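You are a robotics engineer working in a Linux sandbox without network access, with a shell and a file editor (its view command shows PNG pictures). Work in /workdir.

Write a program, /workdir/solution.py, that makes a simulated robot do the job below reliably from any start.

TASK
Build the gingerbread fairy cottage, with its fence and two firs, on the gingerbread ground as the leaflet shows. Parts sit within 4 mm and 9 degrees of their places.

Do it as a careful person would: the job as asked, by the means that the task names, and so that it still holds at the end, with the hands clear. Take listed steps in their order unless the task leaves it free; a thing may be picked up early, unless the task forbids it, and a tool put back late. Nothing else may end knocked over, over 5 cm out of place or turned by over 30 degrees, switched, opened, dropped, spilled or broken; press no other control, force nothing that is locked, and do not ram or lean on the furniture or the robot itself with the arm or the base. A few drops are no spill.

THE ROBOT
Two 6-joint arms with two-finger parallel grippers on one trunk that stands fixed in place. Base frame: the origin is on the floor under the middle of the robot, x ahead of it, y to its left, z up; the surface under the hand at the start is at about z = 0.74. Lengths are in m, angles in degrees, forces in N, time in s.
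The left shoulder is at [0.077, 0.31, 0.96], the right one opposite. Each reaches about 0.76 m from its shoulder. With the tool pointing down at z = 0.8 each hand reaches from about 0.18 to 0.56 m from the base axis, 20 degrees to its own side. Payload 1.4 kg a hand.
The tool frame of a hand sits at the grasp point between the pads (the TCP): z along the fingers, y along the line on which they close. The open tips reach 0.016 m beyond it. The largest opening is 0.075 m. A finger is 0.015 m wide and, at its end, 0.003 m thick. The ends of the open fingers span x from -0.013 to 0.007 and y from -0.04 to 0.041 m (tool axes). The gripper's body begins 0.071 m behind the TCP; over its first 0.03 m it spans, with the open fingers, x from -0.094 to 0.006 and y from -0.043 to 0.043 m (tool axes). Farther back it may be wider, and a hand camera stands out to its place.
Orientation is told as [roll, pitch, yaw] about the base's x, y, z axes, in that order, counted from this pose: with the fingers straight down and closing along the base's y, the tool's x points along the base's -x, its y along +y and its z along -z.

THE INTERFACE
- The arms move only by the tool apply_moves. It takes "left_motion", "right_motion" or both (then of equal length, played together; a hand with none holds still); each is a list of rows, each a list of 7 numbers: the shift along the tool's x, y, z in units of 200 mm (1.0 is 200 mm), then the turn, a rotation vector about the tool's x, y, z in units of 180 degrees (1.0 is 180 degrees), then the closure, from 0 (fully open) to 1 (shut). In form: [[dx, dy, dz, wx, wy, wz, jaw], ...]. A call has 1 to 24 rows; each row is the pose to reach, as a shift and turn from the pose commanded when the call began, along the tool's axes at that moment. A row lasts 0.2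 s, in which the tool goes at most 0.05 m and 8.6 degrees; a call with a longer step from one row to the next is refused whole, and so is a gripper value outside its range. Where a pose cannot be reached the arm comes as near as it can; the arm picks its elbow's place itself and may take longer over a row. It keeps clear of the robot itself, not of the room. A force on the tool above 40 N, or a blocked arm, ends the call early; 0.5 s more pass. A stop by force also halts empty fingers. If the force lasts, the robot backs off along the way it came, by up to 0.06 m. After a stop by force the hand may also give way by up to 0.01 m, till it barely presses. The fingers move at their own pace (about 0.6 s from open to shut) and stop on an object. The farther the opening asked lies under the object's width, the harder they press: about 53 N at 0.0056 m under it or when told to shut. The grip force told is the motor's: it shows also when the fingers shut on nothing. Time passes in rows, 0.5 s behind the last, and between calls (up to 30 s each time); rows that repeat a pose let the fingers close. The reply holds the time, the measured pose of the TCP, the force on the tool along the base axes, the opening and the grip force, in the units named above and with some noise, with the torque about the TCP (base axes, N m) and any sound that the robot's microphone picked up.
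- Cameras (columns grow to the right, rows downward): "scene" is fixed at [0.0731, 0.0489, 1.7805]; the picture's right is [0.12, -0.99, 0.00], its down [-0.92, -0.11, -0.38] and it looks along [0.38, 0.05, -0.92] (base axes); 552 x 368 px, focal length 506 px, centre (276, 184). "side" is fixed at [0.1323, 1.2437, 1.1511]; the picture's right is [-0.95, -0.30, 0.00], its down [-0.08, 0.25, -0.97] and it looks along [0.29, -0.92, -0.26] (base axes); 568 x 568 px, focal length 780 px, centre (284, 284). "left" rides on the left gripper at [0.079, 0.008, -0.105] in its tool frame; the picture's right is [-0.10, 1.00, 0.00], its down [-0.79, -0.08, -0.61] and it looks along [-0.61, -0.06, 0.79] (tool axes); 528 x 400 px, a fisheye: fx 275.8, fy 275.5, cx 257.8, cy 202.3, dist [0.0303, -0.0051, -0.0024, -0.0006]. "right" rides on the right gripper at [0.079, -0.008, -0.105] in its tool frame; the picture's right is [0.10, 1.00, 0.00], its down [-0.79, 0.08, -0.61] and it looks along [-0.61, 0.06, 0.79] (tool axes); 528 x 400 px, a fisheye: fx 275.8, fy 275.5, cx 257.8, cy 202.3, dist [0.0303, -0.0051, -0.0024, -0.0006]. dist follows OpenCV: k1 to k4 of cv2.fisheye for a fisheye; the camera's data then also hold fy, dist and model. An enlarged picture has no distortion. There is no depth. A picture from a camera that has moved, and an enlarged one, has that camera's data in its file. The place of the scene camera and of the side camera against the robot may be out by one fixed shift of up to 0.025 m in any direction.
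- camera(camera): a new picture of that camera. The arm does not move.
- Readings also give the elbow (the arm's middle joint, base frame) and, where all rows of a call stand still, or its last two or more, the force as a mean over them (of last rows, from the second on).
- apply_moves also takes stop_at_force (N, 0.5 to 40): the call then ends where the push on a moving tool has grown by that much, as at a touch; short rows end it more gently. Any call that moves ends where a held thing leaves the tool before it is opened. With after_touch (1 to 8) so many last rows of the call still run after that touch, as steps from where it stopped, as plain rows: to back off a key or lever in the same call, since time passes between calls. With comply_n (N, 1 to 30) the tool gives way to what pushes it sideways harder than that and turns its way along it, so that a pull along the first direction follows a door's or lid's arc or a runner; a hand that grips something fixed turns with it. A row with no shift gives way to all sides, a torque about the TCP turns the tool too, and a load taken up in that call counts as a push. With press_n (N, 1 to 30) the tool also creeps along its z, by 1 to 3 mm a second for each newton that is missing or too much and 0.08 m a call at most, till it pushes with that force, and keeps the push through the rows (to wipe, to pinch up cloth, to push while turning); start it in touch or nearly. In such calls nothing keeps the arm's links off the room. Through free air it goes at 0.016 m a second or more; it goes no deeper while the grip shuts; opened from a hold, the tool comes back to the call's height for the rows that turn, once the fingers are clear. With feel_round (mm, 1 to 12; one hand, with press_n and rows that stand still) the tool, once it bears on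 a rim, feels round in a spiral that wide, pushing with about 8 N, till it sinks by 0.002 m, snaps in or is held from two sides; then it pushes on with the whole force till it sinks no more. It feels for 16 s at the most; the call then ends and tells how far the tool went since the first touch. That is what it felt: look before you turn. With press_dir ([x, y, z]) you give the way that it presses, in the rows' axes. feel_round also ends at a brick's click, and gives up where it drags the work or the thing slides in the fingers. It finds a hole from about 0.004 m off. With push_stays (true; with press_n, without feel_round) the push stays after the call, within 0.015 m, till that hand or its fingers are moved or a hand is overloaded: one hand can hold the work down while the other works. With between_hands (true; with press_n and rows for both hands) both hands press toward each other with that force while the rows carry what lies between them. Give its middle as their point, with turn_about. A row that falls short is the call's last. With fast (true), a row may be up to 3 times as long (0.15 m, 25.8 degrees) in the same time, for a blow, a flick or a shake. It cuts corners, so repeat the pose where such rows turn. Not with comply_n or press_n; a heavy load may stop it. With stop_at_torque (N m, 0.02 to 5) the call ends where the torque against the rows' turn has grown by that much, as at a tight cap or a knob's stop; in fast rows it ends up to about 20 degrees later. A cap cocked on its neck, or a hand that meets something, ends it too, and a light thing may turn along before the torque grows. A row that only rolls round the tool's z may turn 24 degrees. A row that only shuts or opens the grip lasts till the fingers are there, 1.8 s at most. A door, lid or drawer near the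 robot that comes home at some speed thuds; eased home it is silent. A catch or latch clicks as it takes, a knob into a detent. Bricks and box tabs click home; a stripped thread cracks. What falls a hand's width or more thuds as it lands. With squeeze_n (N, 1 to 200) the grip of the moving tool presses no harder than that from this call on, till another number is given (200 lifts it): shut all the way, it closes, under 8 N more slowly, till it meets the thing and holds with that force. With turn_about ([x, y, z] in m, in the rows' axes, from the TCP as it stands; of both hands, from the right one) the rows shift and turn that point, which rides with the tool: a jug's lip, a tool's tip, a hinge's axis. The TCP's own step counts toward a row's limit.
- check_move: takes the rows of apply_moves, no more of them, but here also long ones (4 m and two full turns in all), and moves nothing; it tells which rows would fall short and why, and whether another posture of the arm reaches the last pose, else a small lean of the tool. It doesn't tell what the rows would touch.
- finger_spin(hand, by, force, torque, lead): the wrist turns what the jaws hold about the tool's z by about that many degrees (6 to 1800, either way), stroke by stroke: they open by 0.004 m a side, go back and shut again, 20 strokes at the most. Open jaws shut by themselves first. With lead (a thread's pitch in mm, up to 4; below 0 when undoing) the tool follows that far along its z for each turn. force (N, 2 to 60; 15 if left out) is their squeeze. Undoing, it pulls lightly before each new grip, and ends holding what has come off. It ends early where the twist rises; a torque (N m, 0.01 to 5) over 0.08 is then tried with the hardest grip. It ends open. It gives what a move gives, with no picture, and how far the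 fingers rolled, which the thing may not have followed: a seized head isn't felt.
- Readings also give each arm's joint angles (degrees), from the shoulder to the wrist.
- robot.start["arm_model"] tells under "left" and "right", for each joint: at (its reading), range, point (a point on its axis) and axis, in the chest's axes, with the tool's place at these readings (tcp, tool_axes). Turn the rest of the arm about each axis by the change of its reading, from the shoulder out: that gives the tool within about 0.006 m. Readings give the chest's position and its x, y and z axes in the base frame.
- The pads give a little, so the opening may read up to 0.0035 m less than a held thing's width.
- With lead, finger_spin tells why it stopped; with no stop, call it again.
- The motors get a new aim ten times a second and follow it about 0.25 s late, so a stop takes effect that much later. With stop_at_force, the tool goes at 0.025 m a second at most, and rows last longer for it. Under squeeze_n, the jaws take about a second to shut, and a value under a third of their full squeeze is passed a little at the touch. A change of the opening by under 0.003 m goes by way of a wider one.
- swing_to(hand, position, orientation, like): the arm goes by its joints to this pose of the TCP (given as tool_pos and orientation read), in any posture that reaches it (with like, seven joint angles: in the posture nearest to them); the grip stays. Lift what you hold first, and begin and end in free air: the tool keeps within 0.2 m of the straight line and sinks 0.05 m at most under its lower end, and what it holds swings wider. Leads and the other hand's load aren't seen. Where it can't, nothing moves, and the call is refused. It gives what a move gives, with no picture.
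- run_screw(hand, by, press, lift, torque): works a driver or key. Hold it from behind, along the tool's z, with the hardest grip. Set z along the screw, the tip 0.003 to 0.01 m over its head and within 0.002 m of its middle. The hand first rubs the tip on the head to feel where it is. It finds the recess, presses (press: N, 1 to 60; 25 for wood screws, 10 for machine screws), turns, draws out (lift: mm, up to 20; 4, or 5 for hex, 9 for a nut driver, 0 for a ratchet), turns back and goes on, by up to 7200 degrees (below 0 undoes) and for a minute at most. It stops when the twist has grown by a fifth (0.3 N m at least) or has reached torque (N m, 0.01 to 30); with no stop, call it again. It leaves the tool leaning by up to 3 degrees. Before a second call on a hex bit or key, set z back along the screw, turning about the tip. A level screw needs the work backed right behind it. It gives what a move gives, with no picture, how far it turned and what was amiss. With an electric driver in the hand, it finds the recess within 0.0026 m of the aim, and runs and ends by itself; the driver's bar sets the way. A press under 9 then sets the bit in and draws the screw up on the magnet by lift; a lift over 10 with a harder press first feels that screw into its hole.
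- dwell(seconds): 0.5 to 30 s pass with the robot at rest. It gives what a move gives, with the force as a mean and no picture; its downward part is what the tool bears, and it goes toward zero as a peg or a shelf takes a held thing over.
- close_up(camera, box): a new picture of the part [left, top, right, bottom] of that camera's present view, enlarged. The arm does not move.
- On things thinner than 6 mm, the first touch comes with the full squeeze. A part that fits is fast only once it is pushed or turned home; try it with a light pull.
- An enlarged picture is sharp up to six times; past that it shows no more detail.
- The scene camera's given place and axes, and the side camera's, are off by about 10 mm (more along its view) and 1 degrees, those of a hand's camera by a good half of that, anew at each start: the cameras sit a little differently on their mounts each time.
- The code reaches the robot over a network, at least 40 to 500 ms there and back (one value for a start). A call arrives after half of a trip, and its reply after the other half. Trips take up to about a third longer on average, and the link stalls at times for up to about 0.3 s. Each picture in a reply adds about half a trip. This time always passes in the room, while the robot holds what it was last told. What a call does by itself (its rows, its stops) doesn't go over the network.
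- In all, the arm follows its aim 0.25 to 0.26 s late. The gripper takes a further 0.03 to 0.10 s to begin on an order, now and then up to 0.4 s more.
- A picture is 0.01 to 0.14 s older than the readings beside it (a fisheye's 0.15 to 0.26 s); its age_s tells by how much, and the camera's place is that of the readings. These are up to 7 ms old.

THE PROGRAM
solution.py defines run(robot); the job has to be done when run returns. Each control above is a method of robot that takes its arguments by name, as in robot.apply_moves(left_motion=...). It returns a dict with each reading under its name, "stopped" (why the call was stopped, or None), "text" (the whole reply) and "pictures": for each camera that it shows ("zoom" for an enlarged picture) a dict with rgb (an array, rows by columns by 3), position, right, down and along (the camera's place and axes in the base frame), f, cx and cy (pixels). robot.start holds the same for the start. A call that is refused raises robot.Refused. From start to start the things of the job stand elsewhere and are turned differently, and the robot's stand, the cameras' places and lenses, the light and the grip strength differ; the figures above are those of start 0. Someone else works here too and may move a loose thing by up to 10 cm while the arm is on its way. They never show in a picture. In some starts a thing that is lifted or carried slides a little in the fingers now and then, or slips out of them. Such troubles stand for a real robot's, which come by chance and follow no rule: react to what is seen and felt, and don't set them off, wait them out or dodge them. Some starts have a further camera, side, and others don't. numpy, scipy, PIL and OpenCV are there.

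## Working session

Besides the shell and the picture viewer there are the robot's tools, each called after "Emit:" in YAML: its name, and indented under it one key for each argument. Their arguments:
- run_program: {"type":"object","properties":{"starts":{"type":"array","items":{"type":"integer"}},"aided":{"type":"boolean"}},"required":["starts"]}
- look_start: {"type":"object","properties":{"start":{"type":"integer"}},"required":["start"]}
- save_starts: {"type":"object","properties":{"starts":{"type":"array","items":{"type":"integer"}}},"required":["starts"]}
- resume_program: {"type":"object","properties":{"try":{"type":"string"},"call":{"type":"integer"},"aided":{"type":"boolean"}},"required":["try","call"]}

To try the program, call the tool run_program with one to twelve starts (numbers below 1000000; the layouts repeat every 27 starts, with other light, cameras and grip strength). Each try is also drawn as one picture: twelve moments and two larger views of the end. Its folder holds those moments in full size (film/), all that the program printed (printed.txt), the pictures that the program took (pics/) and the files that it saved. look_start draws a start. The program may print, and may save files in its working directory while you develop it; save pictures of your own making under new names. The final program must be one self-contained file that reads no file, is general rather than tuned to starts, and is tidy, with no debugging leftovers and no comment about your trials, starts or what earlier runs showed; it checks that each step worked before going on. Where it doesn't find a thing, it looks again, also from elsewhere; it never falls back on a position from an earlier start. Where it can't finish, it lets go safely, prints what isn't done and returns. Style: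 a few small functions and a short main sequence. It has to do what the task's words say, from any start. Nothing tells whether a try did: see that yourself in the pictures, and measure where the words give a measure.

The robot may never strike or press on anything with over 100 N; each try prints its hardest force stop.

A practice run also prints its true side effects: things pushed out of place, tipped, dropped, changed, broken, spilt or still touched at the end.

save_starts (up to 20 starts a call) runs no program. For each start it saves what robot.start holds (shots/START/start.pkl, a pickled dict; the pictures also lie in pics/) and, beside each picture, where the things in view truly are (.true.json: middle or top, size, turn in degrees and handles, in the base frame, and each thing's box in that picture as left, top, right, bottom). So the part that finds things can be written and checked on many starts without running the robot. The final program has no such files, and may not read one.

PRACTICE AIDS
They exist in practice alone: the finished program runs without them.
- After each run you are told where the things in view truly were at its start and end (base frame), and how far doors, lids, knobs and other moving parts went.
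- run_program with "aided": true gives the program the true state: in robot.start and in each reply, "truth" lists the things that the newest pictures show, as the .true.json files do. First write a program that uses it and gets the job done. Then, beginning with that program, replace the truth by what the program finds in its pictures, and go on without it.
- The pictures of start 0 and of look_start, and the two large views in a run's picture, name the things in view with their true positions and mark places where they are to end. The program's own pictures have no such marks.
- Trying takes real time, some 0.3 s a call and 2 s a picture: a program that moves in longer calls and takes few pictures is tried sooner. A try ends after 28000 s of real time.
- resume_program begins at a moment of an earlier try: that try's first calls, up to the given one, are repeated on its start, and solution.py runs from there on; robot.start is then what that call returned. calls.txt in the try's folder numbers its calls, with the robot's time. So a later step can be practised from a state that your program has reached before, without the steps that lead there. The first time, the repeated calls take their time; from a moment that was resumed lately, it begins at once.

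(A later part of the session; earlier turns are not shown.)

```bash
cd /workdir; cat src/25_parts.py src/50_room.py src/60_look.py src/65_find.py
```

```text
BEAD = 0.5  # height of an icing line's middle over its face
GABLE = mirrored((58, 0), (58, 29.5), (72, 47.6), (78, 64.4), (72.8, 69.5), (66.4, 63.1), (46.9, 82.6), (46.9, 40.6),
                 (37.6, 40.6), (37.6, 84), (35, 94.5), (0, 129.6))
GABLE_ICING = [[(-32.5, 90), (0, 122.5), (32.5, 90)], scallops(-30, 30, 84, 4, 5)]
DOORWAY_GABLE = Shape("doorway gable", [Prism("ginger", GABLE, [[(15.2, 14.3), (-15.2, 14.3), *arc(0, 46.6, 15.2, 180, 0, 6)]])],
                      GABLE_ICING + [[(18, 11.7), (-18, 11.7), *arc(0, 47, 18, 180, 0, 6), (18, 11.7)]],
                      spans=[(0, 7, 90, 14), (36.5, 23, 0, 43), (-36.5, 23, 0, 43)], necks=[(91.5, 72)])
WINDOW_GABLE = Shape("window gable", [Prism("ginger", GABLE, [arc(0, 52, 12.7, 360, 30, 11)])],
                     GABLE_ICING + [arc(0, 52, 15, 0, 360, 12)], spans=[(0, 21, 90, 42)], necks=[(91.5, 72)])
WALL = Shape("wall", [Prism("ginger", mirrored((34, 0), (35.7, 1.7), (35.7, 30.8), (44.7, 30.8), (44.7, 1.7), (46.4, 0), (58, 0), (58, 60)))],
             [frame(0, 33.2, 14, 12.2), [(0, 21), (0, 45.4)], [(-14, 33.2), (14, 33.2)], scallops(-32, 32, 56.7, 4, 5.2)],
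             spans=[(x, 30, 90, 60) for x in (-20, 0, 20)])
DOOR = Shape("door", [Prism("red", [(-15, 0), (15, 0), *arc(0, 42.6, 15, 0, 180, 6)])],
             [[(-10.2, 16.5), (10.2, 16.5), *arc(0, 42.9, 10.2, 0, 180, 6), (-10.2, 16.5)]],
             spans=[(0, 14, 0, 30), (0, 34, 0, 30)], necks=[(36, 30)], step=1.5)
FENCE = Shape("fence", [Prism("ginger", mirrored((45, 0), (45, 39), (36, 50), (27, 39), (18, 50), (9, 39), (0, 50)))],
              [[(x, 15), (x, 41)] for x in range(-36, 37, 18)] + [[(-42, 31.7), (42, 31.7)]],
              spans=[(x, 25, 90, 50) for x in (-18, 0, 18)])
FORK = Shape("forked fir half", [Prism("fir", mirrored((24, 0), (24, 12), *tiers(12), (10.7, 84), (6.6, 84), (4.6, 82), (4.6, 47.4)))],
             snow(12), spans=[(0, 43, 0, 56), (0, 4, 0, 48)], necks=[(67, 38), (41, 56)])
POINT = Shape("pointed fir half", [Prism("fir", mirrored((4.6, 37.2), (4.6, 2), (6.6, 0), *tiers(0), (0, 92)))],
              snow(0) + [scallops(-11, 11, 68.8, 2, 5.2)], spans=[(0, 31, 0, 56), (0, 57, 0, 38)], necks=[(55, 38), (29, 56)])
ROOF = Shape("roof", [Prism("cocoa", frame(0, 0, 46, 60)[:4]), Prism("red", arc(0, 0, 8.8, 0, 345, 23), low=3.5, high=18)],
             lattice(), step=4, faces=(1,))
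ROLL = Shape("ridge roll", [Prism("wafer", arc(0, 0, 6.5, 0, 345, 23), low=-60, high=60)], covers=[])
RINGS = [(-55, 65, 61, 6), (-55, -15, 61, 6), (-76, -41, 6, 18), (0, -80, 48, 6), (95, 52, 27, 6), (98, -45, 27, 6)]
GROUND = Shape("ground", [Prism("lawn", [corner for k, (x, y) in enumerate(frame(0, 0, 140, 90)[:4])
                                         for corner in arc(x, y, 10, 90 * k - 90, 90 * k, 2)], low=-15.5, high=0)],
               [frame(*ring) for ring in RINGS], step=4, faces=(1,),
               covers=[lifted(frame(0, 0, 166, 116) + frame(0, 0, 146, 96), -19)])

# The leaflet: each part, its place on the ground, and how far above that place it first meets something.
UPRIGHT, CROSSWISE = spin(X, 90), spin(Z, 90) @ spin(X, 90)
LEAFLET = [
    [(DOORWAY_GABLE, shift(-55, -15, -12) @ UPRIGHT, 12), (WINDOW_GABLE, shift(-55, 65, -12) @ UPRIGHT, 12)],
    [(WALL, shift(x, 25, 0) @ CROSSWISE, 80) for x in (-96.2, -13.8)],
    [(FENCE, shift(0, -80, -12) @ UPRIGHT, 12), (DOOR, shift(-76, -41, -12) @ CROSSWISE, 12)],
    [(ROOF, shift(-55 + 36 * side, 25, 86.8) @ spin(Y, 45 * side), 10) for side in (-1, 1)],
    [(ROLL, shift(-55, 25, 125) @ UPRIGHT, 12)],
    [(FORK, shift(x, y, -12) @ UPRIGHT, 12) for x, y, _, _ in RINGS[4:]],
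    [(POINT, shift(x, y, 0) @ CROSSWISE, 72) for x, y, _, _ in RINGS[4:]]]


# ---------------------------------------------------------------- moving among the things

REST = np.array([-35, -10, 85, 80, 90, -30.0])


class Part:
    """A thing with its pose T, which is None while it is not found, and the place and entry that it is given."""

    def __init__(self, shape, T=None):
        self.shape, self.T, self.squash = shape, T, FIRM
        self.place, self.entry, self.built = None, 0, False

    @property
    def centre(self):
        return put(self.T, self.shape.middle[None])[0]


def keeps_off(shape, poses, obstacles):
    """How far a shape keeps from the obstacles in each of its poses, up to 40 mm."""
    middles = put(poses, shape.middle[None])[:, 0]
    reach = shape.radius + 40 + obstacles[:, 3]
    close = box_distance(obstacles[:, :3], middles.min(0), middles.max(0)) < reach
    obstacles, reach = obstacles[close], reach[close]
    which, point = np.nonzero(norm(obstacles[:, :3] - middles[:, None]) < reach)
    local = np.einsum("ni,nij->nj", obstacles[point, :3] - poses[which, :3, 3], poses[which, :3, :3])
    least = np.full(len(poses), 40.0)
    np.minimum.at(least, which, shape.distance(local) - obstacles[point, 3])
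    return least


class Room:
    """The two arms and what is known to stand about."""

    def __init__(self, robot):
        self.arms = Arm(robot, "left"), Arm(robot, "right")
        self.ground, self.parts = Part(GROUND), [Part(shape) for step in LEAFLET for shape, _, _ in step]
        self.leaflet, self.colours = np.zeros((0, 3)), COLOURS

    @property
    def floor(self):
        """Nothing unknown stands higher than this."""
        lost = [part.shape for part in self.parts if part.T is None and part.shape not in (ROOF, ROLL)]
        return max([LAWN + 7] + [RACK + shape.cloud[:, 1].max() for shape in lost])

    def fence_off_leaflet(self):
        """Notes the nearest place where the leaflet can stand, leaning back behind the ground and the parts."""
        y, up = grid(self.ground.T[1, 3] + np.arange(-250, 451, 20), np.arange(0, 270, 20)).T
        foot = put(self.ground.T, grid((-160, 160), (-110, 110), (0,)))[:, 0].max() + 10 + 0 * y
        for part in self.known():
            foot = np.maximum(foot, (np.abs(y - part.centre[1]) < 150) * (put(part.T, part.shape.cloud)[:, 0].max() + 40))
        self.leaflet = np.c_[foot + 0.45 * up, y, TABLE + up]

    def other(self, arm):
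        return self.arms[arm is self.arms[0]]

    def free_arm(self, y):
        """The arm for that side of the table, or the other if it holds something."""
        arm = self.arms[int(y < 40)]
        return self.other(arm) if arm.load else arm

    def holder(self, part):
        return next((arm for arm in self.arms if arm.load is part), None)

    def known(self, but=()):
        return [part for part in self.parts if part.T is not None and part not in but]

    def blockers(self, but=()):
        return [(part.shape, part.T) for part in (self.ground, *self.parts) if part.T is not None and part not in but]

    def found(self, part, T):
        """Notes a part's pose. What is built moves with the ground."""
        if part is self.ground and part.T is not None:
            for other in self.known():
                other.T = T @ inv(part.T) @ other.T if other.built else other.T
        if part.shape is ROLL and not self.holder(part):
            T = T @ spin(Z, np.degrees(np.arctan2(-T[2, 0], T[2, 1])))
        part.T = T
        if self.holder(part):
            self.holder(part).grasp = inv(T) @ self.holder(part).T

    def things(self, but=()):
        """Points on the things to keep off, each with a radius."""
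        return lifted(np.concatenate([self.leaflet] + [put(part.T, part.shape.cloud) for part in self.known(but)]), 0)

    def limbs(self, arm):
        """The same for an arm, as it stands and where it is bound."""
        poses = np.r_[[arm.T], arm.bound]
        return np.r_[lifted(put(poses, arm.hand.cloud).reshape(-1, 3), 0), lifted(arm.balls(arm.solve(poses)).reshape(-1, 3), 50)]

    def obstacles(self, arm):
        return np.r_[self.things(but=[arm.load]), self.limbs(self.other(arm))]

    def clearance(self, arm, q, obstacles, at_work=None):
        """How far the arm and its load keep from the obstacles, the table and the trunk, at each of the joint angles.

        Given a hand at_work, it is told for that hand without a load, and the fingertips may go low.
        """
        T, balls, gripper = arm.tool(q), arm.balls(q), at_work or arm.hand
        least, outer = keeps_off(gripper, T, obstacles), [gripper.corners] + ([] if at_work else [gripper.tips])
        if arm.load and not at_work:
            outer.append(put(inv(arm.grasp), thin(arm.load.shape.cloud, 80)))
            least = np.minimum(least, keeps_off(arm.load.shape, T @ inv(arm.grasp), obstacles))
        x, y, z = np.moveaxis(put(T, np.concatenate(outer)), -1, 0)
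        trunk = np.minimum(np.maximum(x - 150, z - 920), np.hypot(x - 70, np.abs(y) - 300) - 60)
        least = np.minimum(least, np.minimum(z - self.floor, np.minimum(trunk, x - 70)).min(-1))
        least = np.minimum(least, balls[..., 2].min(-1) - 45 - self.floor)
        high = obstacles[obstacles[:, 2] > 830]
        high = np.r_[high[high[:, 3] > 0], thin(high, 150)]
        return np.minimum(least, (norm(balls[:, :, None] - high[:, :3]) - high[:, 3]).min((1, 2), initial=999) - 50)

    def route(self, arm, goal, margin=18):
        """Joint angles that lead clear of everything to the goal, by way of further postures if need be."""
        start, obstacles = arm.aim, self.obstacles(arm)
        ends = self.clearance(arm, np.array([start, goal]), obstacles)

        def leg(a, b):
            return np.linspace(a, b, int(np.abs(b - a).max() / 2) + 2)

        def clear(path):
            away = np.array([norm(path - start), norm(path - goal)])
            needed = np.minimum(margin, (ends[:, None] - 2 + away / 2).min(0))
            return all((self.clearance(arm, path[k::4], obstacles) >= needed[k::4]).all() for k in (2, 0, 1, 3) if k < len(path))

        if clear(leg(start, goal)):
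            return leg(start, goal)
        for size in 0.5, 1, 2:
            share = RANDOM.uniform(-0.1, 1.1, (120, 1)).clip(0, 1)
            ways = start + share * (goal - start) + size * RANDOM.normal((0, -14, -3, 6, 0, 0), (8, 10, 12, 10, 10, 10), (120, 6))
            ways = ways[(ease(ways) > 3) & (self.clearance(arm, ways, obstacles) > margin + 8)]
            ways = ways[np.argsort(norm(ways - start) + norm(ways - goal))]
            outs = [way for way in ways[np.argsort(norm(ways - start))][:20] if clear(leg(start, way))]
            ins = [way for way in ways[np.argsort(norm(ways - goal))][:20] if clear(leg(way, goal))]
            pairs = [(a, a) for a in outs] + [(b, b) for b in ins] + [(a, b) for a in outs for b in ins]
            pairs.sort(key=lambda p: norm(p[0] - start) + norm(p[1] - p[0]) + norm(goal - p[1]))
            for a, b in pairs[:60]:
                path = np.r_[leg(start, a), leg(a, b), leg(b, goal)]
                if clear(path):
                    return path
        return None

    def travel(self, arm, goal, rest=0):
        path = self.route(arm, goal)
        other = self.other(arm)
        if path is None and not other.load:
            self.park(other)
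            path = self.route(arm, goal)
        if path is None:
            raise Trouble(f"no free way for the {arm.name} arm")
        arm.follow(path, rest=rest)

    def park(self, arm):
        if norm(arm.aim - REST) > 1:
            path = self.route(arm, REST)
            if path is None:
                raise Trouble(f"no free way back for the {arm.name} arm")
            arm.follow(path)

    def stands(self, arm, target, near, far, count=5000):
        """Random postures from which the arm's camera sees the target clear of its fingers, and the camera's places."""
        heading, dip, roll, up, aside = RANDOM.uniform((0, 95, 0, -24, -22), (360, 180, 360, -12, 22), (count, 5)).T
        camera = (pose(target) @ spin(Z, heading) @ spin(Y, dip) @ pose(np.outer(-RANDOM.uniform(near, far, count), Z))
                  @ spin(Z, roll) @ spin(X, up) @ spin(Y, aside))
        q = arm.solve(camera @ inv(arm.mount))
        fine = (ease(q) > 6) & (np.abs(q[:, 4] - 90) < 65)
        return q[fine], camera[fine, :3, 3]


# ---------------------------------------------------------------- looking

def snap(room, arm, target, radius):
    picture = arm.photo(target, radius)
    return View(picture, arm.T @ arm.mount, target, [(hand(round(each.width)), each.T) for each in room.arms], room.colours)


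def rows_between(q, others):
    """Roughly how many rows the way between postures takes."""
    return np.abs((others - q) / (5, 5, 6, 8, 8, 8)).max(-1)


def free_stands(room, arm, target, near, far, count=120):
    """Postures that see the target and are clear of everything, the nearest first, with the camera's places."""
    for farther in 1, 1.4, 2:
        q, eyes = room.stands(arm, target, near, far * farther)
        order = np.argsort(rows_between(arm.q, q) + RANDOM.exponential(12, len(q)))[:round(count * farther ** 2)]
        order = order[room.clearance(arm, q[order], room.obstacles(arm)) > 25] if len(q) else order
        if len(order):
            return q[order], eyes[order]
    raise Trouble(f"the {arm.name} camera finds no place to look from")


def overlook(room, arm, target, radius, heading):
    """A picture of a patch of the table, steeply from above and as nearly as can be along the heading."""
    q, eyes = free_stands(room, arm, target, 1.5 * radius, 2.3 * radius, 300)
    astray = np.degrees(np.arccos(unit(eyes - target) @ (spin(Z, heading) @ spin(Y, -35))[:3, 2]))
    room.travel(arm, q[np.argmax(norm(eyes - target) / radius * 20 - astray - rows_between(arm.q, q) / 3)], rest=1)
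    return snap(room, arm, target, radius)


def vantage(room, arm, parts, target, radius, eyes_before=()):
    """Moves the camera to where it tells most about the parts, beyond what earlier pictures tell."""
    q, eyes = free_stands(room, arm, target, max(170, 2.2 * radius), max(330, 3.5 * radius), 200)
    other = room.other(arm)
    blockers = room.blockers(but=parts) + [(part.shape, part.T) for part in parts] + [(other.hand, other.T)]
    before = [0.3 * np.eye(6) + sum(insight(part.shape, part.T, eye, blockers) for eye in eyes_before) for part in parts]
    merit = [sum(np.linalg.slogdet(old + insight(part.shape, part.T, eye, blockers))[1] for part, old in zip(parts, before))
             for eye in thin(eyes, 45)]
    q = thin(q, 45)
    room.travel(arm, q[np.argmax(merit - 0.04 * rows_between(arm.q, q))], rest=1)


def calibrate(room, sightings):
    """Finds the ground's pose, and each arm's joint offsets, camera mount and base, that explain the sightings."""
    first = room.ground.T
    usual = np.r_[0, 0.6, np.zeros(14), -0.55, 0]
    leeway = np.r_[0.7, 0.5, 0.6, 4, 3, 3.5, 5, 5, 9, 0.5, 0.5, 0.5, 20, 10, 5, 0.5, 0.4, 0.1]

    def errors(numbers):
        T = room.ground.T = first @ nudge(numbers[36:])
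        rows = [numbers[:36], [(T[2, 3] - LAWN) / 0.5], T[:2, 2] / 0.002]
        for arm, own in zip(room.arms, usual + leeway * numbers[:36].reshape(2, 18)):
            foot = shift(60, 300 * arm.side, 960)
            arm.offset, arm.mount, arm.base = own[:6], arm.told_mount @ nudge(own[6:12]), foot @ nudge(own[12:]) @ inv(foot)
            rows.append((arm.tool(REST) - arm.told(REST))[:3, 3] / 6)
            if sightings[arm]:
                q, seen = map(np.array, zip(*sightings[arm]))
                rows.append((gap(T, arm.tool(q) @ arm.mount @ seen) / np.repeat([0.7, 0.15], 3)).ravel())
        return np.concatenate(rows)

    errors(least_squares(errors, np.zeros(42), loss="soft_l1", f_scale=2).x)


def glimpse(robot):
    """Roughly where the fixed camera sees the ground; failing that, the middle of the table."""
    middle, picture = np.array([460, 50, LAWN]), robot.camera(camera="scene")["pictures"]["scene"]
    view = View(picture, camera_pose(picture), middle)
    T, rating, _ = best_pose(GROUND, guesses(view, GROUND, rests(GROUND)), [view])
    return np.r_[T[:2, 3], LAWN] if rating > 0.6 else middle


def sight_ground(room, view, rough):
    """The ground's pose in the camera's frame, or None. rough is how unsure it is, from 0 to 1, or None for anywhere."""
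    if room.ground.T is None or rough is None:
        poses = guesses(view, GROUND, rests(GROUND))
    else:
        poses = room.ground.T @ nudge(RANDOM.normal(size=(8000, 6)) * (30, 30, 10, 2, 2, 3) * rough)
    for T in seek(GROUND, poses, np.array([6, 6, 10, 2, 2, 3]), [view])[0][:3] if len(poses) else ():
        (T,), agreement = fit([(GROUND, T, (30, 30, 30, 6, 6, 6), FIRM)], [view], reaches=(8, 6, 4, 3, 2, 1.5, 1, 1))
        if agreement.min() > 0.4:
            return inv(view.T) @ T
    return None


def learn_arms(room, lead):
    """Finds the ground, and from how it looks in several postures learns where the hands and cameras truly are."""
    sightings = {arm: [] for arm in room.arms}
    for arm in room.arms:
        for look in range(20):
            target = lead + RANDOM.normal(size=3) * (12, 12, 0) * look if room.ground.T is None else room.ground.T[:3, 3]
            rough = 0.4 if sightings[arm] else 1
            q, _ = free_stands(room, arm, target, 280, 420, 300)
            novelty = np.min([norm((q - old) * (1, 1, 1, 1, 1, 0.6)) for old, _ in sightings[arm] + [(arm.q, 0)]], 0)
            room.travel(arm, q[np.argmax(novelty * bool(look) - rows_between(arm.q, q))], rest=1)
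            view = snap(room, arm, target, 160 + 50 * rough)
            seen = sight_ground(room, view, rough)
            if seen is not None:
                sightings[arm].append((arm.q, seen))
                room.ground.T = view.T @ seen if room.ground.T is None else room.ground.T
                calibrate(room, sightings)
                room.fence_off_leaflet()
            if len(sightings[arm]) == 6:
                break
        else:
            raise Trouble("the ground is not to be found")
        room.park(arm)


# ---------------------------------------------------------------- finding and measuring the parts

PATCHES = [(560, 400), (330, 500), (330, 250), (540, -230), (330, -130), (560, -30), (560, 170), (330, -380), (560, -450)]


def masked(room, views, but=()):
    for view in views:
        view.blockers = view.hands + room.blockers(but)
    return views


def rests(shape):
    """The ways in which a loose thing rests: lying on the table, a board or the lawn, or standing in a rack."""
    if shape is GROUND:
        return np.array([shift(z=LAWN)])
    if shape is ROLL:
        return np.array([shift(z=z + 6.5) @ UPRIGHT for z in (TABLE, TABLE + 8, LAWN)])
    lying = [shift(z=z + 3.5) for z in (TABLE, TABLE + 8, LAWN)]
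    return np.array(lying + [shift(z=RACKED) @ UPRIGHT] * (0 if shape is ROOF else 4))


def best_pose(shape, poses, views):
    """The best pose bred from the given ones, with its rating and its agreement."""
    if not len(poses):
        return None, 0, 0
    poses, ratings = seek(shape, poses, np.full(6, 3.0), views)
    (T,), agreement = fit([(shape, poses[0], [4] * 6, FIRM)], views, reaches=(4, 3, 2, 1.5, 1))
    return T, ratings[0], agreement.mean()


def identify(room, wanted, lead, views):
    """Finds which of the wanted parts the views show at the lead's place, and notes it."""
    rivals = {part.shape: part for part in wanted if part.T is None and part.shape.colour == lead.shape.colour}
    results = []
    for shape, part in rivals.items():
        poses = guesses(views[-1], shape, rests(shape))
        poses = np.r_[poses[norm(put(poses, shape.middle[None])[:, 0] - lead.centre) < 50], [lead.T] * 20]
        T, rating, agreement = best_pose(shape, poses, views)
        results.append((rating * agreement * (agreement > 0.4), part, T))
    score, part, T = max(results, key=lambda result: result[0])
    clash = part.shape.distance(put(inv(T), room.things()[:, :3])).min(initial=9) < -2
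    if score > 0.45 and not clash:
        room.found(part, T)
    return part.T is not None


def follow_leads(room, arm, wanted, overview, least):
    """Looks closer at whatever in the overview resembles a wanted part with at least that rating and agreement."""
    for shape in dict.fromkeys(part.shape for part in wanted):
        mistaken = []
        while any(part.T is None and part.shape is shape for part in wanted) and len(mistaken) < 3:
            overview.blockers = overview.hands + room.blockers() + mistaken
            lead = Part(shape)
            lead.T, *merits = best_pose(shape, guesses(overview, shape, rests(shape)), [overview])
            if np.any(np.less(merits, least)):
                break
            vantage(room, arm, [lead], lead.centre, shape.radius + 35, [overview.T[:3, 3]])
            if not identify(room, wanted, lead, masked(room, [overview, snap(room, arm, lead.centre, shape.radius + 35)])):
                mistaken.append((shape, lead.T))


def search(room, wanted, patches):
    """Looks over the patches of the table, each time round from another side and less choosily, until all are found."""
    for heading, least in (0, (0.8, 0.3)), (60, (0.7, 0.15)), (-60, (0.6, 0)):
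        for x, y in patches:
            arm = room.free_arm(y)
            with contextlib.suppress(Trouble):
                follow_leads(room, arm, wanted, overlook(room, arm, np.array([x, y, LAWN]), 200, heading), least)
            if all(part.T is not None for part in wanted):
                return
    raise Trouble("not to be found: " + ", ".join(part.shape.name for part in wanted if part.T is None))


def level(T):
    """The pose of the ground, made to lie flat on the table."""
    return shift(T[0, 3], T[1, 3], LAWN) @ spin(Z, np.degrees(np.arctan2(T[1, 0], T[0, 0])))


def measure(room, parts, views):
    """Fits the parts to the views, as the last camera sees them, seeking round about if need be. Tells if all agree."""
    poses, views = [level(part.T) if part is room.ground else part.T for part in parts], masked(room, views, but=parts)
    doubts = [(6, 6, 2, 0.12, 0.12, 3) if part is room.ground else (6, 6, 6, 4, 4, 4) for part in parts]
    for _ in range(2):
        fitted, agreement = fit([(part.shape, T, off, part.squash) for part, T, off in zip(parts, poses, doubts)], views)
        best = np.sort(agreement)[:, -2:]
        agreed = (best[:, -1] > 0.4) & (best[:, 0] > 0.2)
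        if agreed.all():
            for part, T in zip(parts, fitted):
                room.found(part, T)
            return True
        for k in np.nonzero(~agreed)[0]:
            spread = (25, 25, 2, 1, 1, 6) if parts[k] is room.ground else (9, 9, 9, 9, 9, 9)
            middle = pose(parts[k].shape.middle)
            about = parts[k].T @ middle @ nudge(RANDOM.normal(size=(20000, 6)) * spread) @ inv(middle)
            poses[k] = seek(parts[k].shape, about, np.full(6, 3.0), views)[0][0]
    return False


def examine(room, arm, parts, views, least=1, wanted=lambda: True):
    """Measures the parts in at least so many views; the arm adds pictures from new places until they show what is wanted."""
    while not (len(views) >= least and measure(room, parts, views) and wanted()):
        if len(views) == least + 2:
            return False
        target, radius = parts[0].centre, parts[0].shape.radius + 23 * len(parts)
        vantage(room, arm, parts, target, radius, [view.T[:3, 3] for view in views])
        views.insert(0, snap(room, arm, target, radius))
    return True


def locate_ground(room):
    """Measures the ground, and looks for it if it has been moved. Gives the views that show it."""
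    arm, views = room.free_arm(room.ground.T[1, 3]), []
    if examine(room, arm, [room.ground], views):
        return views
    for heading in 0, 60, -60, 30, -30:
        view = overlook(room, arm, room.ground.T[:3, 3], 240, heading)
        seen = sight_ground(room, view, None)
        if seen is not None:
            room.found(room.ground, view.T @ seen)
            return [view]
    raise Trouble("the ground is not to be found")


def search_again(room, part):
    """Searches for a part that is not where it was, and for the loose ones round it, which may have gone with it."""
    spot = part.centre[:2]
    last = {other: other.T for other in room.known() if other is part or
            not other.built and not room.holder(other) and norm(other.centre[:2] - spot) < 190}
    for other in last:
        other.T = None
    with contextlib.suppress(Trouble):
        search(room, list(last), sorted([tuple(spot)] + PATCHES, key=lambda patch: norm(patch - spot)))
    missing = [other for other in last if other.T is None]
    for other in missing:
        other.T = last[other]
    if part in missing:
        raise Trouble(f"the {part.shape.name} is not to be found")


def locate(room, part):
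    """Measures a part that no hand holds, with the ground if it stands on it. Gives the views that show it."""
    for again in False, True:
        if again:
            search_again(room, part)
        on_ground = norm(part.centre - put(room.ground.T @ part.place, part.shape.middle[None])[0]) < 35
        parts, views = [part] + [room.ground] * bool(on_ground), []
        if examine(room, room.free_arm(part.centre[1]), parts, views, least=len(parts)):
            return views
    raise Trouble(f"the {part.shape.name} cannot be made out")


def survey(room):
    """Finds all the parts."""
    search(room, room.parts, PATCHES)
    room.fence_off_leaflet()
    room.colours = DENTED
```

```bash
cd /workdir; cat src/40_arm.py; cat src/20_shapes.py | sed -n 1,144p
```

```text
# ---------------------------------------------------------------- the arms

LIMITS = np.array([[-148, 173], [-88, 118], [34, 175], [-88, 88], [2, 178], [-118, 118]])
UPPER_ARM, FOREARM, KINK = 264, np.hypot(245, 60), np.arctan2(60, 245)
DOWN = spin(Y, 180)
WIDEST = 75
STICK = np.array([0.6, 1, 1.2, 1, 0.9, 0.9])  # how far each joint's aim has to move before the joint follows
LAG = np.array([0.08, 0.3, 0.1, 0.1, 0.2, 0.12])  # how far a slowly moving joint trails its aim


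def chain(side, q):
    """The frames of shoulder, elbow, forearm's end, wrist and tool at the joint angles q."""
    q = np.moveaxis(q, -1, 0)
    shoulder = shift(60, 300 * side, 960) @ spin(Z, -side * q[0]) @ shift(20) @ spin(Y, q[1])
    elbow = shoulder @ shift(z=UPPER_ARM) @ spin(Y, q[2])
    bend = elbow @ shift(-60, 0, 245) @ spin(Y, q[3])
    wrist = bend @ shift(z=74) @ spin(X, side * (90 - q[4]))
    return shoulder, elbow, bend, wrist, wrist @ spin(Z, -side * q[5]) @ shift(44, 0, 166.5)


def joints(side, T):
    """The joint angles for tool poses; too far a pose gives a straight elbow."""
    x, y, z = np.moveaxis(put(T, np.array([[-44, 0, -166.5]]))[..., 0, :] - (60, 300 * side, 960), -1, 0)
    turn = np.arctan2(y, x)
    R = spin(Z, -np.degrees(turn)) @ T
    pitch = np.arctan2(R[..., 0, 2], R[..., 2, 2]) % (2 * np.pi)
    lean, roll = np.arcsin(-R[..., 1, 2].clip(-1, 1)), np.arctan2(R[..., 1, 0], R[..., 1, 1])
    out, up = np.hypot(x, y) - 20 - 74 * np.sin(pitch), z - 74 * np.cos(pitch)
    fold = np.arccos(((out ** 2 + up ** 2 - UPPER_ARM ** 2 - FOREARM ** 2) / (2 * UPPER_ARM * FOREARM)).clip(-1, 1))
    lift = np.arctan2(out, up) - np.arctan2(FOREARM * np.sin(fold), UPPER_ARM + FOREARM * np.cos(fold))
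    angles = -side * turn, lift, fold + KINK, pitch - lift - fold - KINK, np.pi / 2 - side * lean, -side * roll
    return np.degrees(np.stack(angles, -1))


def ease(q):
    """How many degrees the joints keep from their limits."""
    return np.minimum(q - LIMITS[:, 0], LIMITS[:, 1] - q).min(-1)


def box_distance(points, low, high):
    return np.maximum(np.subtract(low, points), points - high).max(-1)


class Hand:
    """The shape of a gripper with its camera, in the tool's frame."""
    middle, radius, covers = np.array([0, 0, -95]), 135, ()
    corners = np.r_[grid((-97, 7), (-45, 45), (-69, -100)), grid((65, 110), (-25, 25), (-95, -150)),
                    grid((-76, -12), (-32, 32), (-205,))]

    def __init__(self, opening):
        self.opening = opening
        self.tips = grid((-7, 7), (-opening / 2 - 3, opening / 2 + 3), (16,))

    def distance(self, points):
        x, y, z = np.moveaxis(points, -1, 0)
        side, back = np.abs(y) - self.opening / 2, np.interp(z, (-62, -47, -26, 16), (-95, -65, -41, -7))
        finger = np.max([x - 7, 0.75 * (back - x), z - 16, -71 - z, -side, side - 3 - 0.15 * (16 - z)], 0)
        motor = np.max([np.hypot(x + 44, y) - 32, z + 100, -205 - z], 0)
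        boxes = [box_distance(points, *ends) for ends in (((-97, -45, -100), (7, 45, -69)),
                 ((65, -25, -150), (110, 25, -95)), ((-44, -15, -145), (65, 15, -120)))]
        return np.min([finger, motor, *boxes], 0)

    def cloud(self):
        points = grid(np.arange(-97, 112, 8), np.arange(-56, 57, 8), np.arange(-200, 17, 8))
        fingers = grid((-6, 6), (-self.opening / 2 - 2, self.opening / 2 + 2), np.arange(16, -40, -5))
        return np.r_[points[np.abs(self.distance(points) + 3) < 4], self.tips, fingers]


@functools.cache
def hand(opening):
    return Hand(opening)


def camera_pose(picture):
    T = pose(np.multiply(picture["position"], 1000))
    T[:3, :3] = Rotation.from_matrix(np.transpose([picture[k] for k in ("right", "down", "along")])).as_matrix()
    return T


class Arm:
    """One arm. q is what its motors read and aim is what they were last told; T is where the tool truly is."""

    def __init__(self, robot, name):
        self.robot, self.name, self.side = robot, name, 1 if name == "left" else -1
        self.offset, self.base = np.zeros(6), np.eye(4)
        self.load = self.grasp = None
        self.bound = np.zeros((0, 4, 4))  # poses of the tool that it is about to take
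        self.read(robot.start)
        self.aim, self.opening = self.q, self.width
        self.lens = robot.start["pictures"][name]
        self.mount = self.told_mount = inv(self.T) @ camera_pose(self.lens)

    def told(self, q):
        return chain(self.side, q)[-1]

    def tool(self, q):
        return self.base @ self.told(q + self.offset)

    def solve(self, T):
        return joints(self.side, inv(self.base) @ T) - self.offset

    @property
    def T(self):
        return self.tool(self.q)

    @property
    def hand(self):
        return hand(round(max(self.opening, self.width)))

    @property
    def grip(self):
        return Grip(self.load.shape, self.grasp, max(self.width + 1, 7))

    def balls(self, q):
        """The middles of balls of 50 mm radius that cover the links."""
        _, elbow, bend, wrist, _ = (self.base @ link for link in chain(self.side, q + self.offset))
        return np.concatenate([put(elbow, np.array([[0, 0, -90], [0, 0, 0], [-60, 0, 70], [-60, 0, 150]])),
                               put(bend, np.array([[0, 0, 0], [-60, 0, 74]])), put(wrist, np.zeros((1, 3)))], -2)

    def call(self, control, **arguments):
        try:
            return getattr(self.robot, control)(**arguments)
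        except self.robot.Refused as refusal:
            raise Trouble(f"the {self.name} arm refused: {refusal}") from refusal

    def read(self, reply):
        told = pose(np.multiply(reply[self.name + "_tool_pos"], 1000))
        told[:3, :3] = Rotation.from_euler("xyz", reply[self.name + "_orientation"], degrees=True).as_matrix()
        self.note(told @ DOWN)
        self.width, self.squeeze = reply[self.name + "_width"] * 1000, reply[self.name + "_finger_force"]

    def note(self, told):
        self.q = joints(self.side, told)
        if self.load:
            self.load.T = self.T @ inv(self.grasp)

    def anchor(self):
        """Tells the arm to stay where it is, so that its aim is known."""
        self.aim, T = self.q, self.told(self.q)
        angles = Rotation.from_matrix((T @ inv(DOWN))[:3, :3]).as_euler("xyz", degrees=True)
        self.read(self.call("swing_to", hand=self.name, position=(T[:3, 3] / 1000).tolist(), orientation=angles.tolist()))

    def play(self, path, **options):
        """Plays joint angles, one set to a row."""
        for part in np.array_split(np.asarray(path), -(-len(path) // 24)):
            steps = gap(self.told(self.aim), self.told(part)) / (200, 200, 200, 180, 180, 180)
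            rows = np.c_[steps, np.full(len(steps), np.clip(1 - self.opening / WIDEST, 0, 1))]
            reply = self.call("apply_moves", **{self.name + "_motion": rows.tolist()}, **options)
            self.aim = part[-1]
            self.read(reply)
            halted = reply["stopped"] or next((key for key in reply if "out of reach" in key), None)
            if halted:
                self.read(self.call("dwell", seconds=2))
                self.anchor()
            if self.load and self.width < 2.5:
                lost, self.load = self.load, None
                raise Trouble(f"the {lost.shape.name} slipped out of the {self.name} hand")
            if halted:
                raise Trouble(f"the {self.name} arm was stopped: {halted}")

    def follow(self, path, pace=1.0, rest=0):
        """Goes along close-set joint angles, starting and ending gently."""
        path = np.r_[[self.aim], path]
        T = self.told(path)
        steps = gap(T[:-1], T[1:])
        effort = np.max([norm(steps[:, :3]) / 46, norm(steps[:, 3:]) / 8, np.abs(np.diff(path, axis=0)).max(1) / 12], 0)
        marks = np.r_[0, np.cumsum(effort + 1e-9)]
        rows = np.cumsum([0.5] + [1] * int(marks[-1] / pace) + [0.5] + [0] * rest)
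        self.play(np.transpose([np.interp(rows / rows[-1] * marks[-1], marks, column) for column in path.T]))

    def slide(self, T, pace=0.6, rest=0):
        """Takes the tool straight to the pose."""
        start = self.tool(self.aim)
        path = self.solve(start @ nudge(np.linspace(0, gap(start, T), 12)[1:]))
        if ease(path).min() < 0:
            raise Trouble(f"the {self.name} arm is at the end of its reach")
        self.follow(path, pace, rest)

    def stroke(self, start, end, beyond, trim):
        """Goes slowly from start to end and some mm beyond, so that every joint arrives with its friction taken up.

        trim is added to the joints' aim. Gives how far beyond the end the tool got, and the joints' miss apart from that.
        """
        way = unit(end[:3, 3] - start[:3, 3])
        first, last, far = self.solve(np.array([start, end, pose(way * beyond) @ end]))
        sense = np.where(last - first > -0.02, 1, -1)
        first -= sense * np.maximum(0, STICK - 0.6 * np.abs(last - first))
        self.play(np.r_[[first], np.linspace(first, last, 8), np.linspace(last, far, 4)[1:]] + sense * LAG + trim)
        passed = way @ (self.T - end)[:3, 3]
        return passed, self.solve(pose(way * passed) @ end) - self.q

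    def jaws(self, opening, rows=1):
        self.opening = opening
        self.play([self.aim] * rows)

    def clasp(self):
        """Shuts the fingers gently, for gingerbread dents. Where it gives under them, the call ends early and is repeated."""
        self.opening = 0
        for _ in range(3):
            with contextlib.suppress(Trouble):
                return self.play([self.aim] * 8, squeeze_n=7)

    def photo(self, target, radius):
        """An enlarged picture of a ball of space."""
        x, y, z = put(inv(self.T @ self.mount), target[None])[0]
        size = np.array(self.lens["rgb"].shape[1::-1])
        spot = self.lens["f"] * np.arctan2(np.hypot(x, y), z) * unit(np.array([x, y])) + (self.lens["cx"], self.lens["cy"])
        half = np.clip(self.lens["f"] * np.arctan2(radius, norm(np.array([x, y, z]))), 40, 190)
        spot = spot.clip(half, size - half)
        box = np.r_[spot - half, spot + half].round().tolist()
        picture = self.call("close_up", camera=self.name, box=box)["pictures"]["zoom"]
        self.note(camera_pose(picture) @ inv(self.told_mount))
        return picture
# ---------------------------------------------------------------- shapes

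def along(line, step):
    """Points spread along a polyline, with the direction of the line at each."""
    line = np.asarray(line, float)
    points, ways = [], []
    for a, b in zip(line, line[1:]):
        count = max(1, round(norm(b - a) / step))
        points += [a + (b - a) * (k + 0.5) / count for k in range(count)]
        ways += [unit(b - a)] * count
    return np.array(points), np.array(ways)


def lifted(flat, z):
    return np.c_[flat, np.full(len(flat), z)]


class Prism:
    """A counter-clockwise outline in x and y, with clockwise holes, that fills z from low to high."""

    def __init__(self, colour, outline, holes=(), low=-3.5, high=3.5):
        self.colour, self.low, self.high = colour, low, high
        self.loops = [np.array(loop, float) for loop in (outline, *holes)]
        self.corner = self.loops[0].min(0) - 30
        size = (self.loops[0].max(0) + 30 - self.corner) * 2
        inside = np.zeros(size[::-1].astype(int), np.uint8)
        cv2.fillPoly(inside, [np.int32((loop - self.corner) * 32) for loop in self.loops], 1, shift=4)
        self.field = (cv2.distanceTransform(1 - inside, cv2.DIST_L2, 5)
                      - cv2.distanceTransform(inside, cv2.DIST_L2, 5)) / 2

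    def rim(self, points):
        """How far the points lie outside the outline, seen along z."""
        cell = ((points[..., :2] - self.corner) * 2 + 0.5).astype(np.int32)
        rows, columns = self.field.shape
        return self.field[cell[..., 1].clip(0, rows - 1), cell[..., 0].clip(0, columns - 1)]

    def distance(self, points):
        return np.maximum(self.rim(points), np.maximum(self.low - points[..., 2], points[..., 2] - self.high))

    def edges(self, step):
        """Points on the edges: for each its place, the edge's direction and the normals of its two faces."""
        rows = []
        for loop in self.loops:
            points, ways = along([*loop, loop[0]], step)
            ways = lifted(ways, 0)
            for z, face in (self.low, -Z), (self.high, Z):
                rows.append(np.stack([lifted(points, z), ways, np.cross(ways, Z), face + 0 * ways], 1))
            sides = np.cross(lifted(unit(np.roll(loop, -1, 0) - loop), 0), Z)
            if self.high - self.low > 10:
                for z in np.arange(self.low + step / 2, self.high, step):
                    rows.append(np.stack([lifted(loop, z), Z + 0 * sides, sides, np.roll(sides, 1, 0)], 1))
        return np.concatenate(rows)

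    def faces(self, step):
        """Points spread over the inside of both faces."""
        low, high = self.loops[0].min(0), self.loops[0].max(0)
        flat = grid(*[np.arange(a + (b - a) % step / 2, b, step) for a, b in zip(low, high)])
        flat = flat[self.rim(flat) < -2]
        return np.r_[lifted(flat, self.low), lifted(flat, self.high)]


def probes(groups):
    """Rows of a point and what a picture earns there for the first material, the second and icing."""
    groups = [(thin(points, 60), earns) for points, earns in groups]
    return np.float32([[*point, *np.divide(earns, len(points))] for points, earns in groups for point in points])


class Shape:
    """Prisms, with lines of icing on the faces of the first.

    spans are where fingers that come from a face can hold it: x, y, the direction they close in, and the width.
    necks are where fingers that come from the top can hold it by both edges: y, and the width.
    covers are flat polygons that stand for it in a picture.
    """

    def __init__(self, name, prisms, icing=(), spans=(), necks=(), covers=None, step=2.5, faces=(-1, 1)):
        self.name, self.prisms, self.spans, self.necks, body = name, prisms, spans, necks, prisms[0]
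        self.covers = [lifted(body.loops[0], z) for z in (body.low, body.high)] if covers is None else covers
        self.colour = body.colour
        self.edges = [prism.edges(step) for prism in prisms]
        self.icing = np.zeros((0, 3, 3))  # place, direction, normal of the face
        for line in icing:
            points, ways = along(line, step)
            for face in faces:
                rows = [lifted(points, face * (body.high + BEAD)), lifted(ways, 0), np.tile(face * Z, (len(points), 1))]
                self.icing = np.r_[self.icing, np.stack(rows, 1)]
        self.cloud = np.concatenate([e[::2, 0] for e in self.edges] + [prism.faces(8) for prism in prisms])
        self.middle = (self.cloud.min(0) + self.cloud.max(0)).round() / 2
        self.radius = norm(self.cloud - self.middle).max()
        self.probes = self.face_probes() if icing else self.rod_probes()

    def face_probes(self):
        body = self.prisms[0]
        face, icing = (points[points[:, 2] > body.high - 1] for points in (body.faces(4), self.icing[:, 0]))
        plain = face[norm(face[:, None] - icing).min(1) > 4]
        edges = self.edges[0][self.edges[0][:, 3, 2] > 0.5]
        around = edges[:, 0] + 7 * edges[:, 2]
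        alone = 1.5 if self.colour == "red" else 0.4  # other parts may show behind one of their own colour
        groups = [(plain, (1, 0, -1)), (icing, (0, 0, 1.5)), (around[body.rim(around) > 5], (-alone, 0, 0))]
        return probes(groups + [(prism.faces(3), (0, 0.5, 0)) for prism in self.prisms[1:]])

    def rod_probes(self):
        end = self.prisms[0].high
        length = np.linspace(2 - end, end - 2, 25)
        return probes([(grid((-3, 3), (0,), length), (2.2, 0, 0)), (grid((-12, 12), (0,), length), (-2.2, 0, 0)),
                       (grid((0,), (0,), (-end - 9, -end - 5, end + 5, end + 9)), (-0.6, 0, 0))])

    def distance(self, points):
        return np.min([prism.distance(points) for prism in self.prisms], 0)


def mirrored(*half):
    """The whole outline for its right half."""
    return [*half, *[(-x, y) for x, y in half[::-1] if x]]


def arc(x, y, radius, start, end, pieces):
    angles = np.radians(np.linspace(start, end, pieces + 1))
    return [(x + radius * np.cos(a), y + radius * np.sin(a)) for a in angles]


def frame(x, y, half_x, half_y):
    return [(x + a * half_x, y + b * half_y) for a, b in ((1, -1), (1, 1), (-1, 1), (-1, -1), (1, -1))]


def scallops(left, right, y, count, sag):
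    """A line that hangs in bows between two ends."""
    t = np.linspace(0, count, 4 * count + 1)
    return np.c_[left + (right - left) * t / count, y - sag * np.abs(np.sin(np.pi * t))]


def tiers(y):
    return [(x, y + up) for x, up in ((36, 0), (36, 3), (19.1, 30.6), (28.2, 30.6), (12.2, 56.8), (19.3, 56.8))]


def snow(y):
    return [scallops(8 * side, end * side, y + up, 2, 5) for side in (1, -1) for end, up in ((26, 17.8), (21, 41))]


def lattice():
    ends = [(c, max(-41, c - 55), min(41, c + 55)) for c in range(-78, 79, 26)]
    return [[(a, slope * (a - c)), (b, slope * (b - c))] for c, a, b in ends for slope in (1, -1)]
```

```bash
cd /workdir; cat dev/ed.py; cat dev/log.py; cat dev/resume.py; cat dev/t42.py; cat lg; sed -n 1,91p src/10_geometry.py | grep -n "^def \|^[A-Z]" 
```

```text
def sub(f,a,b):
    s=open(f).read();assert s.count(a)==1,(f,a,s.count(a));open(f,'w').write(s.replace(a,b))
def between(f,a,b,new):
    s=open(f).read();i=s.index(a);j=s.index(b,i+1) if b else len(s);open(f,'w').write(s[:i]+new+s[j:])
import sys
np.set_printoptions(precision=1, suppress=True, linewidth=200)
_log = open('log.txt', 'w'); _ms = open('meas.pkl', 'wb'); SPY = None; ROOM = None
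def L(*a): print(f'{SPY.n:4d} {SPY.t:6.0f} cpu{time.process_time():4.0f}', *a, file=_log, flush=True)
def wrap(owner, name, after):
    old = owner[name] if isinstance(owner, dict) else getattr(owner, name)
    def new(*a, **k):
        try: r = old(*a, **k)
        except Trouble as e: L(name, 'TROUBLE', e); raise
        after(r, *a, **k); return r
    owner.__setitem__(name, new) if isinstance(owner, dict) else setattr(owner, name, new)
G_ = globals()
def state(room):
    return dict(arms=[{k: getattr(a, k) for k in ('offset', 'base', 'mount', 'told_mount', 'aim', 'q', 'opening', 'width', 'grasp', 'lens')} for a in room.arms],
                loads=[room.parts.index(a.load) if a.load else None for a in room.arms], ground=room.ground.T, parts=[{k: v for k, v in vars(p).items() if k not in ('shape', 'th')} for p in room.parts], colours=room.colours, leaflet=room.leaflet)
def restore(room, s):
    for a, d, k in zip(room.arms, s['arms'], s['loads']): a.__dict__.update(d); a.load = None if k is None else room.parts[k]
    room.ground.T, room.leaflet = s['ground'], s['leaflet']
    room.colours = s['colours']
    for p, e in zip(room.parts, s['parts']): vars(p).update(e)
def keep(room, tag): L('STATE', tag); pickle.dump(state(room), open(f'state{SPY.n}.pkl', 'wb'))
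def _snap(v, room, arm, *a): v.call = SPY.n; v.truth = SPY.truth
wrap(G_, 'snap', _snap)
_LASTFIT = [None]
wrap(G_, 'fit', lambda r, *a, **k: _LASTFIT.__setitem__(0, r))
_measure = measure
def measure(room, parts, views, **k):
    before = [p.T for p in parts]; ok = _measure(room, parts, views, **k); ag = _LASTFIT[0][1]
    L('measure', ok, [v.call for v in views], *[f'{p.shape.name} {np.array2string(a, precision=2)} moved {gap(b @ pose(p.shape.middle), p.T @ pose(p.shape.middle))}' for p, b, a in zip(parts, before, ag)])
    pickle.dump(dict(n=SPY.n, ok=ok, names=[p.shape.name for p in parts], before=before, squash=[p.squash for p in parts], after=[p.T for p in parts], views=[(v.call, v.T, v.range, [(getattr(s, 'name', None) or s.opening, T) for s, T in v.blockers]) for v in views]), _ms); _ms.flush()
    return ok
wrap(G_, 'best_pose', lambda r, shape, poses, views: r[1] > 0.8 and r[2] > .25 and L(' pose', shape.name, [getattr(v, 'call', 0) for v in views], put(r[0], shape.middle[None])[0], f'{r[1]:.2f} {r[2]:.2f}'))
wrap(G_, 'identify', lambda r, room, wanted, lead, views: L('identify', lead.shape.name, r, 'left', sum(p.T is None for p in wanted)))
def _plan(h, room, part, *a, **k):
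    t = ''
    while isinstance(h, Hold): g = h.grip; t += f' {h.arm.name} w{g.width:.0f} tips {put(g.T, np.array([[0, 0, 16]]))[0]} z {np.array2string(g.T[:3, 2], precision=2)} cost {h.cost:.1f};'; h = h.then
    L('plan', part.shape.name, t)
wrap(G_, 'plan', _plan)
wrap(Arm, 'stroke', lambda r, arm, start, end, beyond, trim: L(f'  stroke passed {r[0]:.1f} sq {arm.width:.1f}/{arm.squeeze:.0f}', 'load' if arm.load else 'tool', gap(end @ inv(arm.grasp), arm.load.T) if arm.load else gap(end, arm.T), 'F', SPY.last[arm.name + '_contact_force']))
for _n in ('push_home', 'start_in', 'lay_on'):
    wrap(G_, _n, lambda r, arm, part, goal, *a, _n=_n: L('  ' + _n, r, gap(goal, part.T), 'F', SPY.last[arm.name + '_contact_force']))
def _seated(r, room, part):
    off = offset(room, part, part.shape.middle)
    if norm(off[:3]) < 60: L('seated', part.shape.name, r, off)
wrap(G_, 'seated', _seated)
wrap(G_, 'straighten', lambda r, room, part, v: L('straightened', part.shape.name))
wrap(G_, 'best_pull', lambda r, room: L('pull', r, room.ground.T[:2, 3], round(np.degrees(np.arctan2(room.ground.T[1, 0], room.ground.T[0, 0])))))
wrap(G_, 'bring_near', lambda r, room: keep(room, 'drawn'))
wrap(G_, 'tow', lambda r, room, riders, ways, pull, v: L('towed', riders[0].shape.name, pull, riders[0].centre, [a.q - a.aim for a in room.arms]))
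wrap(G_, 'let_go', lambda r, room, arm, g: L('  let_go', arm.name, round(arm.opening)))
for _n in ('approach', 'meeting', 'vantage', 'locate_ground', 'search_again', 'set_down'): wrap(G_, _n, lambda *a, **k: None)
def true_errors():
    things = [(t, *truth_pose(t)) for t in SPY.truth or ()]; G = [T for t, s, T in things if s is GROUND]; out = []
    for t, s, T in things if G else ():
        if s is None or s is GROUND: continue
        c = put(inv(G[0]), np.array([t['centre']]) * 1e3)[0]
        off = min((c - put(p, s.middle[None])[0] for step in LEAFLET for sh, p, _ in step if sh is s), key=norm)
        if norm(off) < 40: out.append(f"{s.name[:4]}{np.array2string(off, precision=0)}t{t['tilt']}")
    return ' '.join(out)
wrap(G_, 'carry_in', lambda r, room, part, *a, **k: L('TRUE', true_errors()))
wrap(G_, 'build', lambda r, room, part, **k: keep(room, ('checked ' if k else 'built ') + part.shape.name))
wrap(Arm, 'clasp', lambda r, arm: L(f'  clasp -> {arm.width:.1f}', SPY.last[arm.name + '_finger_force']))
wrap(G_, 'survey', lambda r, room: keep(room, 'surveyed'))
wrap(G_, 'learn_arms', lambda r, room, lead: (keep(room, 'learnt'), L([(a.offset, gap(a.told_mount, a.mount)) for a in room.arms])))
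_init = Room.__init__
def _roominit(self, robot):
    global ROOM
    _init(self, robot); ROOM = self
Room.__init__ = _roominit
_run = run
def run(robot):
    global SPY
    SPY = Spy(robot)
    try: _run(SPY)
    except Enough: pass
    except Exception: traceback.print_exc(file=sys.stdout)
    L('end'); print(f'end t={SPY.t:.0f} calls={SPY.n} cpu={time.process_time():.0f} built={sum(p.built for p in ROOM.parts)}', true_errors())
class Enough(Exception): pass
MAXT = [9]; _print = print
def print(*a, **k):
    _print(*a, **k)
    if 'trying again' in str(a[0]):
        L('RETRY', *a); MAXT[0] -= 1
        if not MAXT[0]: raise Enough
_s = pickle.load(open(f'/workdir/runs/{RESUME[0]}/state{RESUME[1]}.pkl', 'rb'))
_first = pickle.load(open(f'/workdir/runs/{RESUME[0]}/calls.pkl', 'rb'))[2]
_init2 = Room.__init__
def _init3(self, robot):
    robot.n = RESUME[1]
    robot.start = {**_first, **robot.start, 'truth': _first.get('truth'), 'pictures': {n: a['lens'] for n, a in zip(('left', 'right'), _s['arms'])}}
    _init2(self, robot); restore(self, _s)
Room.__init__ = _init3
def learn_arms(room, lead): pass
def glimpse(robot): pass
if _s['parts'][0]['T'] is not None:
    def survey(room): pass
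if _s['parts'][0]['place'] is not None:
    def allot(room): pass
    def bring_near(room): pass
    _build = build
    _done = [k for k, p in enumerate(_s['parts']) if p['built']]
    def assemble(room):
        for part in room.parts:
            if room.parts.index(part) in _done: continue
            secure(room, [other for other in room.parts if other.built and other.shape is not WALL and
                          part.shape.distance(put(inv(part.place) @ other.place, other.shape.cloud)).min() < 3])
            build(room, part)
        secure(room, [part for part in room.parts if part.shape is not WALL])
    for _p in _s['parts']:
        _p['place'] = next(pl for st in LEAFLET for _, pl, _ in st if np.allclose(pl, _p['place']))
"planner only: for each layout the plans for all parts"
from fake import *
np.set_printoptions(precision=0,suppress=True,linewidth=220)
def setup(n):
    room=M.Room(Fake(n));free=list(truths(n))
    room.ground.T=[t[1] for t in free if t[0] is GROUND][0]
    for p in room.parts:
        k=[k for k,t in enumerate(free) if t[0] is p.shape][0];room.found(p,free.pop(k)[1])
    room.fence_off_leaflet();allot(room);return room
def chain_(h):
    t=''
    while isinstance(h,Hold): t+=f'{h.arm.name[0].upper()}{h.grip.width:.0f}';h=h.then
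    return t
def walk(room):
    for part in room.parts:
        yield part
        part.T=room.ground.T@part.place;part.built=True
def counts(room,part):
    ways=grips(part.shape);S=holds(room,part,part.T,headroom(room,part)*Z,ways)
    G=[h for tw in twins(part.shape,part.place) for h in holds(room,part,room.ground.T@tw,(part.entry+HOVER)*Z,ways)]
    f=lambda H:' '.join(f'{k}x{v}' for k,v in sorted(collections.Counter(f'{h.arm.name[0].upper()}{h.grip.width:.0f}' for h in H).items()))
    return f'at {part.centre} S[{f(S)}] G[{f(G)}]'
import collections
if __name__=='__main__':
  for n in map(int,sys.argv[1:]):
    room=setup(n);t0=time.time();pull=best_pull(room);t0=time.time()-t0;T=room.ground.T
    blocking=in_way(room,pull)
    if 1:
        room.ground.T=pose(pull)@T
        for p in blocking: p.T=p.T.copy();p.T[:2,3]=(340,-230) if p.shape is ROLL else (330,400)
    out=f'{n} {t0:.0f}s G{T[:2,3]} yaw {np.degrees(np.arctan2(T[1,0],T[0,0])):.0f} to{room.ground.T[:2,3]} {[p.shape.name[:4] for p in blocking]}';more=[]
    for part in walk(room):
        t=time.time();h=plan(room,part,0);out+=f' {part.shape.name[:4]}:{chain_(h)}'+(f'({h.cost:.0f})' if h else 'NONE')
        if not h: out+=' perch' if perch(room,part) is not None else ''
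        if not h or h.cost>12: more.append(f'    {part.shape.name} {counts(room,part)}')
    print(out,*more,sep='\n',flush=True)
#!/bin/bash
# lg run [from-pattern]
sed -n "/${2:-STATE surveyed}/,\$p" /workdir/runs/$1/log.txt | sed 's/cpu *[0-9]* //; s/  */ /g; s/\[ /[/g; s/ \]/]/g; s/-0\. /0 /g; s/\. / /g' | cut -c1-${3:-150}
3:Every part is found and measured by fitting its outline and icing to pictures of the hand cameras.
4:One hand carries a part while the other watches it go into its place.
5:Lengths are in mm and angles in degrees; a pose is a 4 x 4 matrix, or a stack of them.
17:X, Y, Z = np.eye(3)
18:TABLE, RACKED, RACK, LAWN = 740.0, 746.0, 758.0, 762.0  # heights: table, foot of a racked plate, a rack, the ground
19:RANDOM = np.random.default_rng(1)
28:def pose(origin=(0, 0, 0), turn=(0, 0, 0)):
39:def spin(axis, angle):
49:def shift(x=0.0, y=0.0, z=0.0):
53:def nudge(six):
58:def inv(T):
62:def gap(A, B):
69:def put(T, points):
74:def norm(v):
78:def unit(v):
82:def grid(*axes):
87:def thin(rows, count):
```

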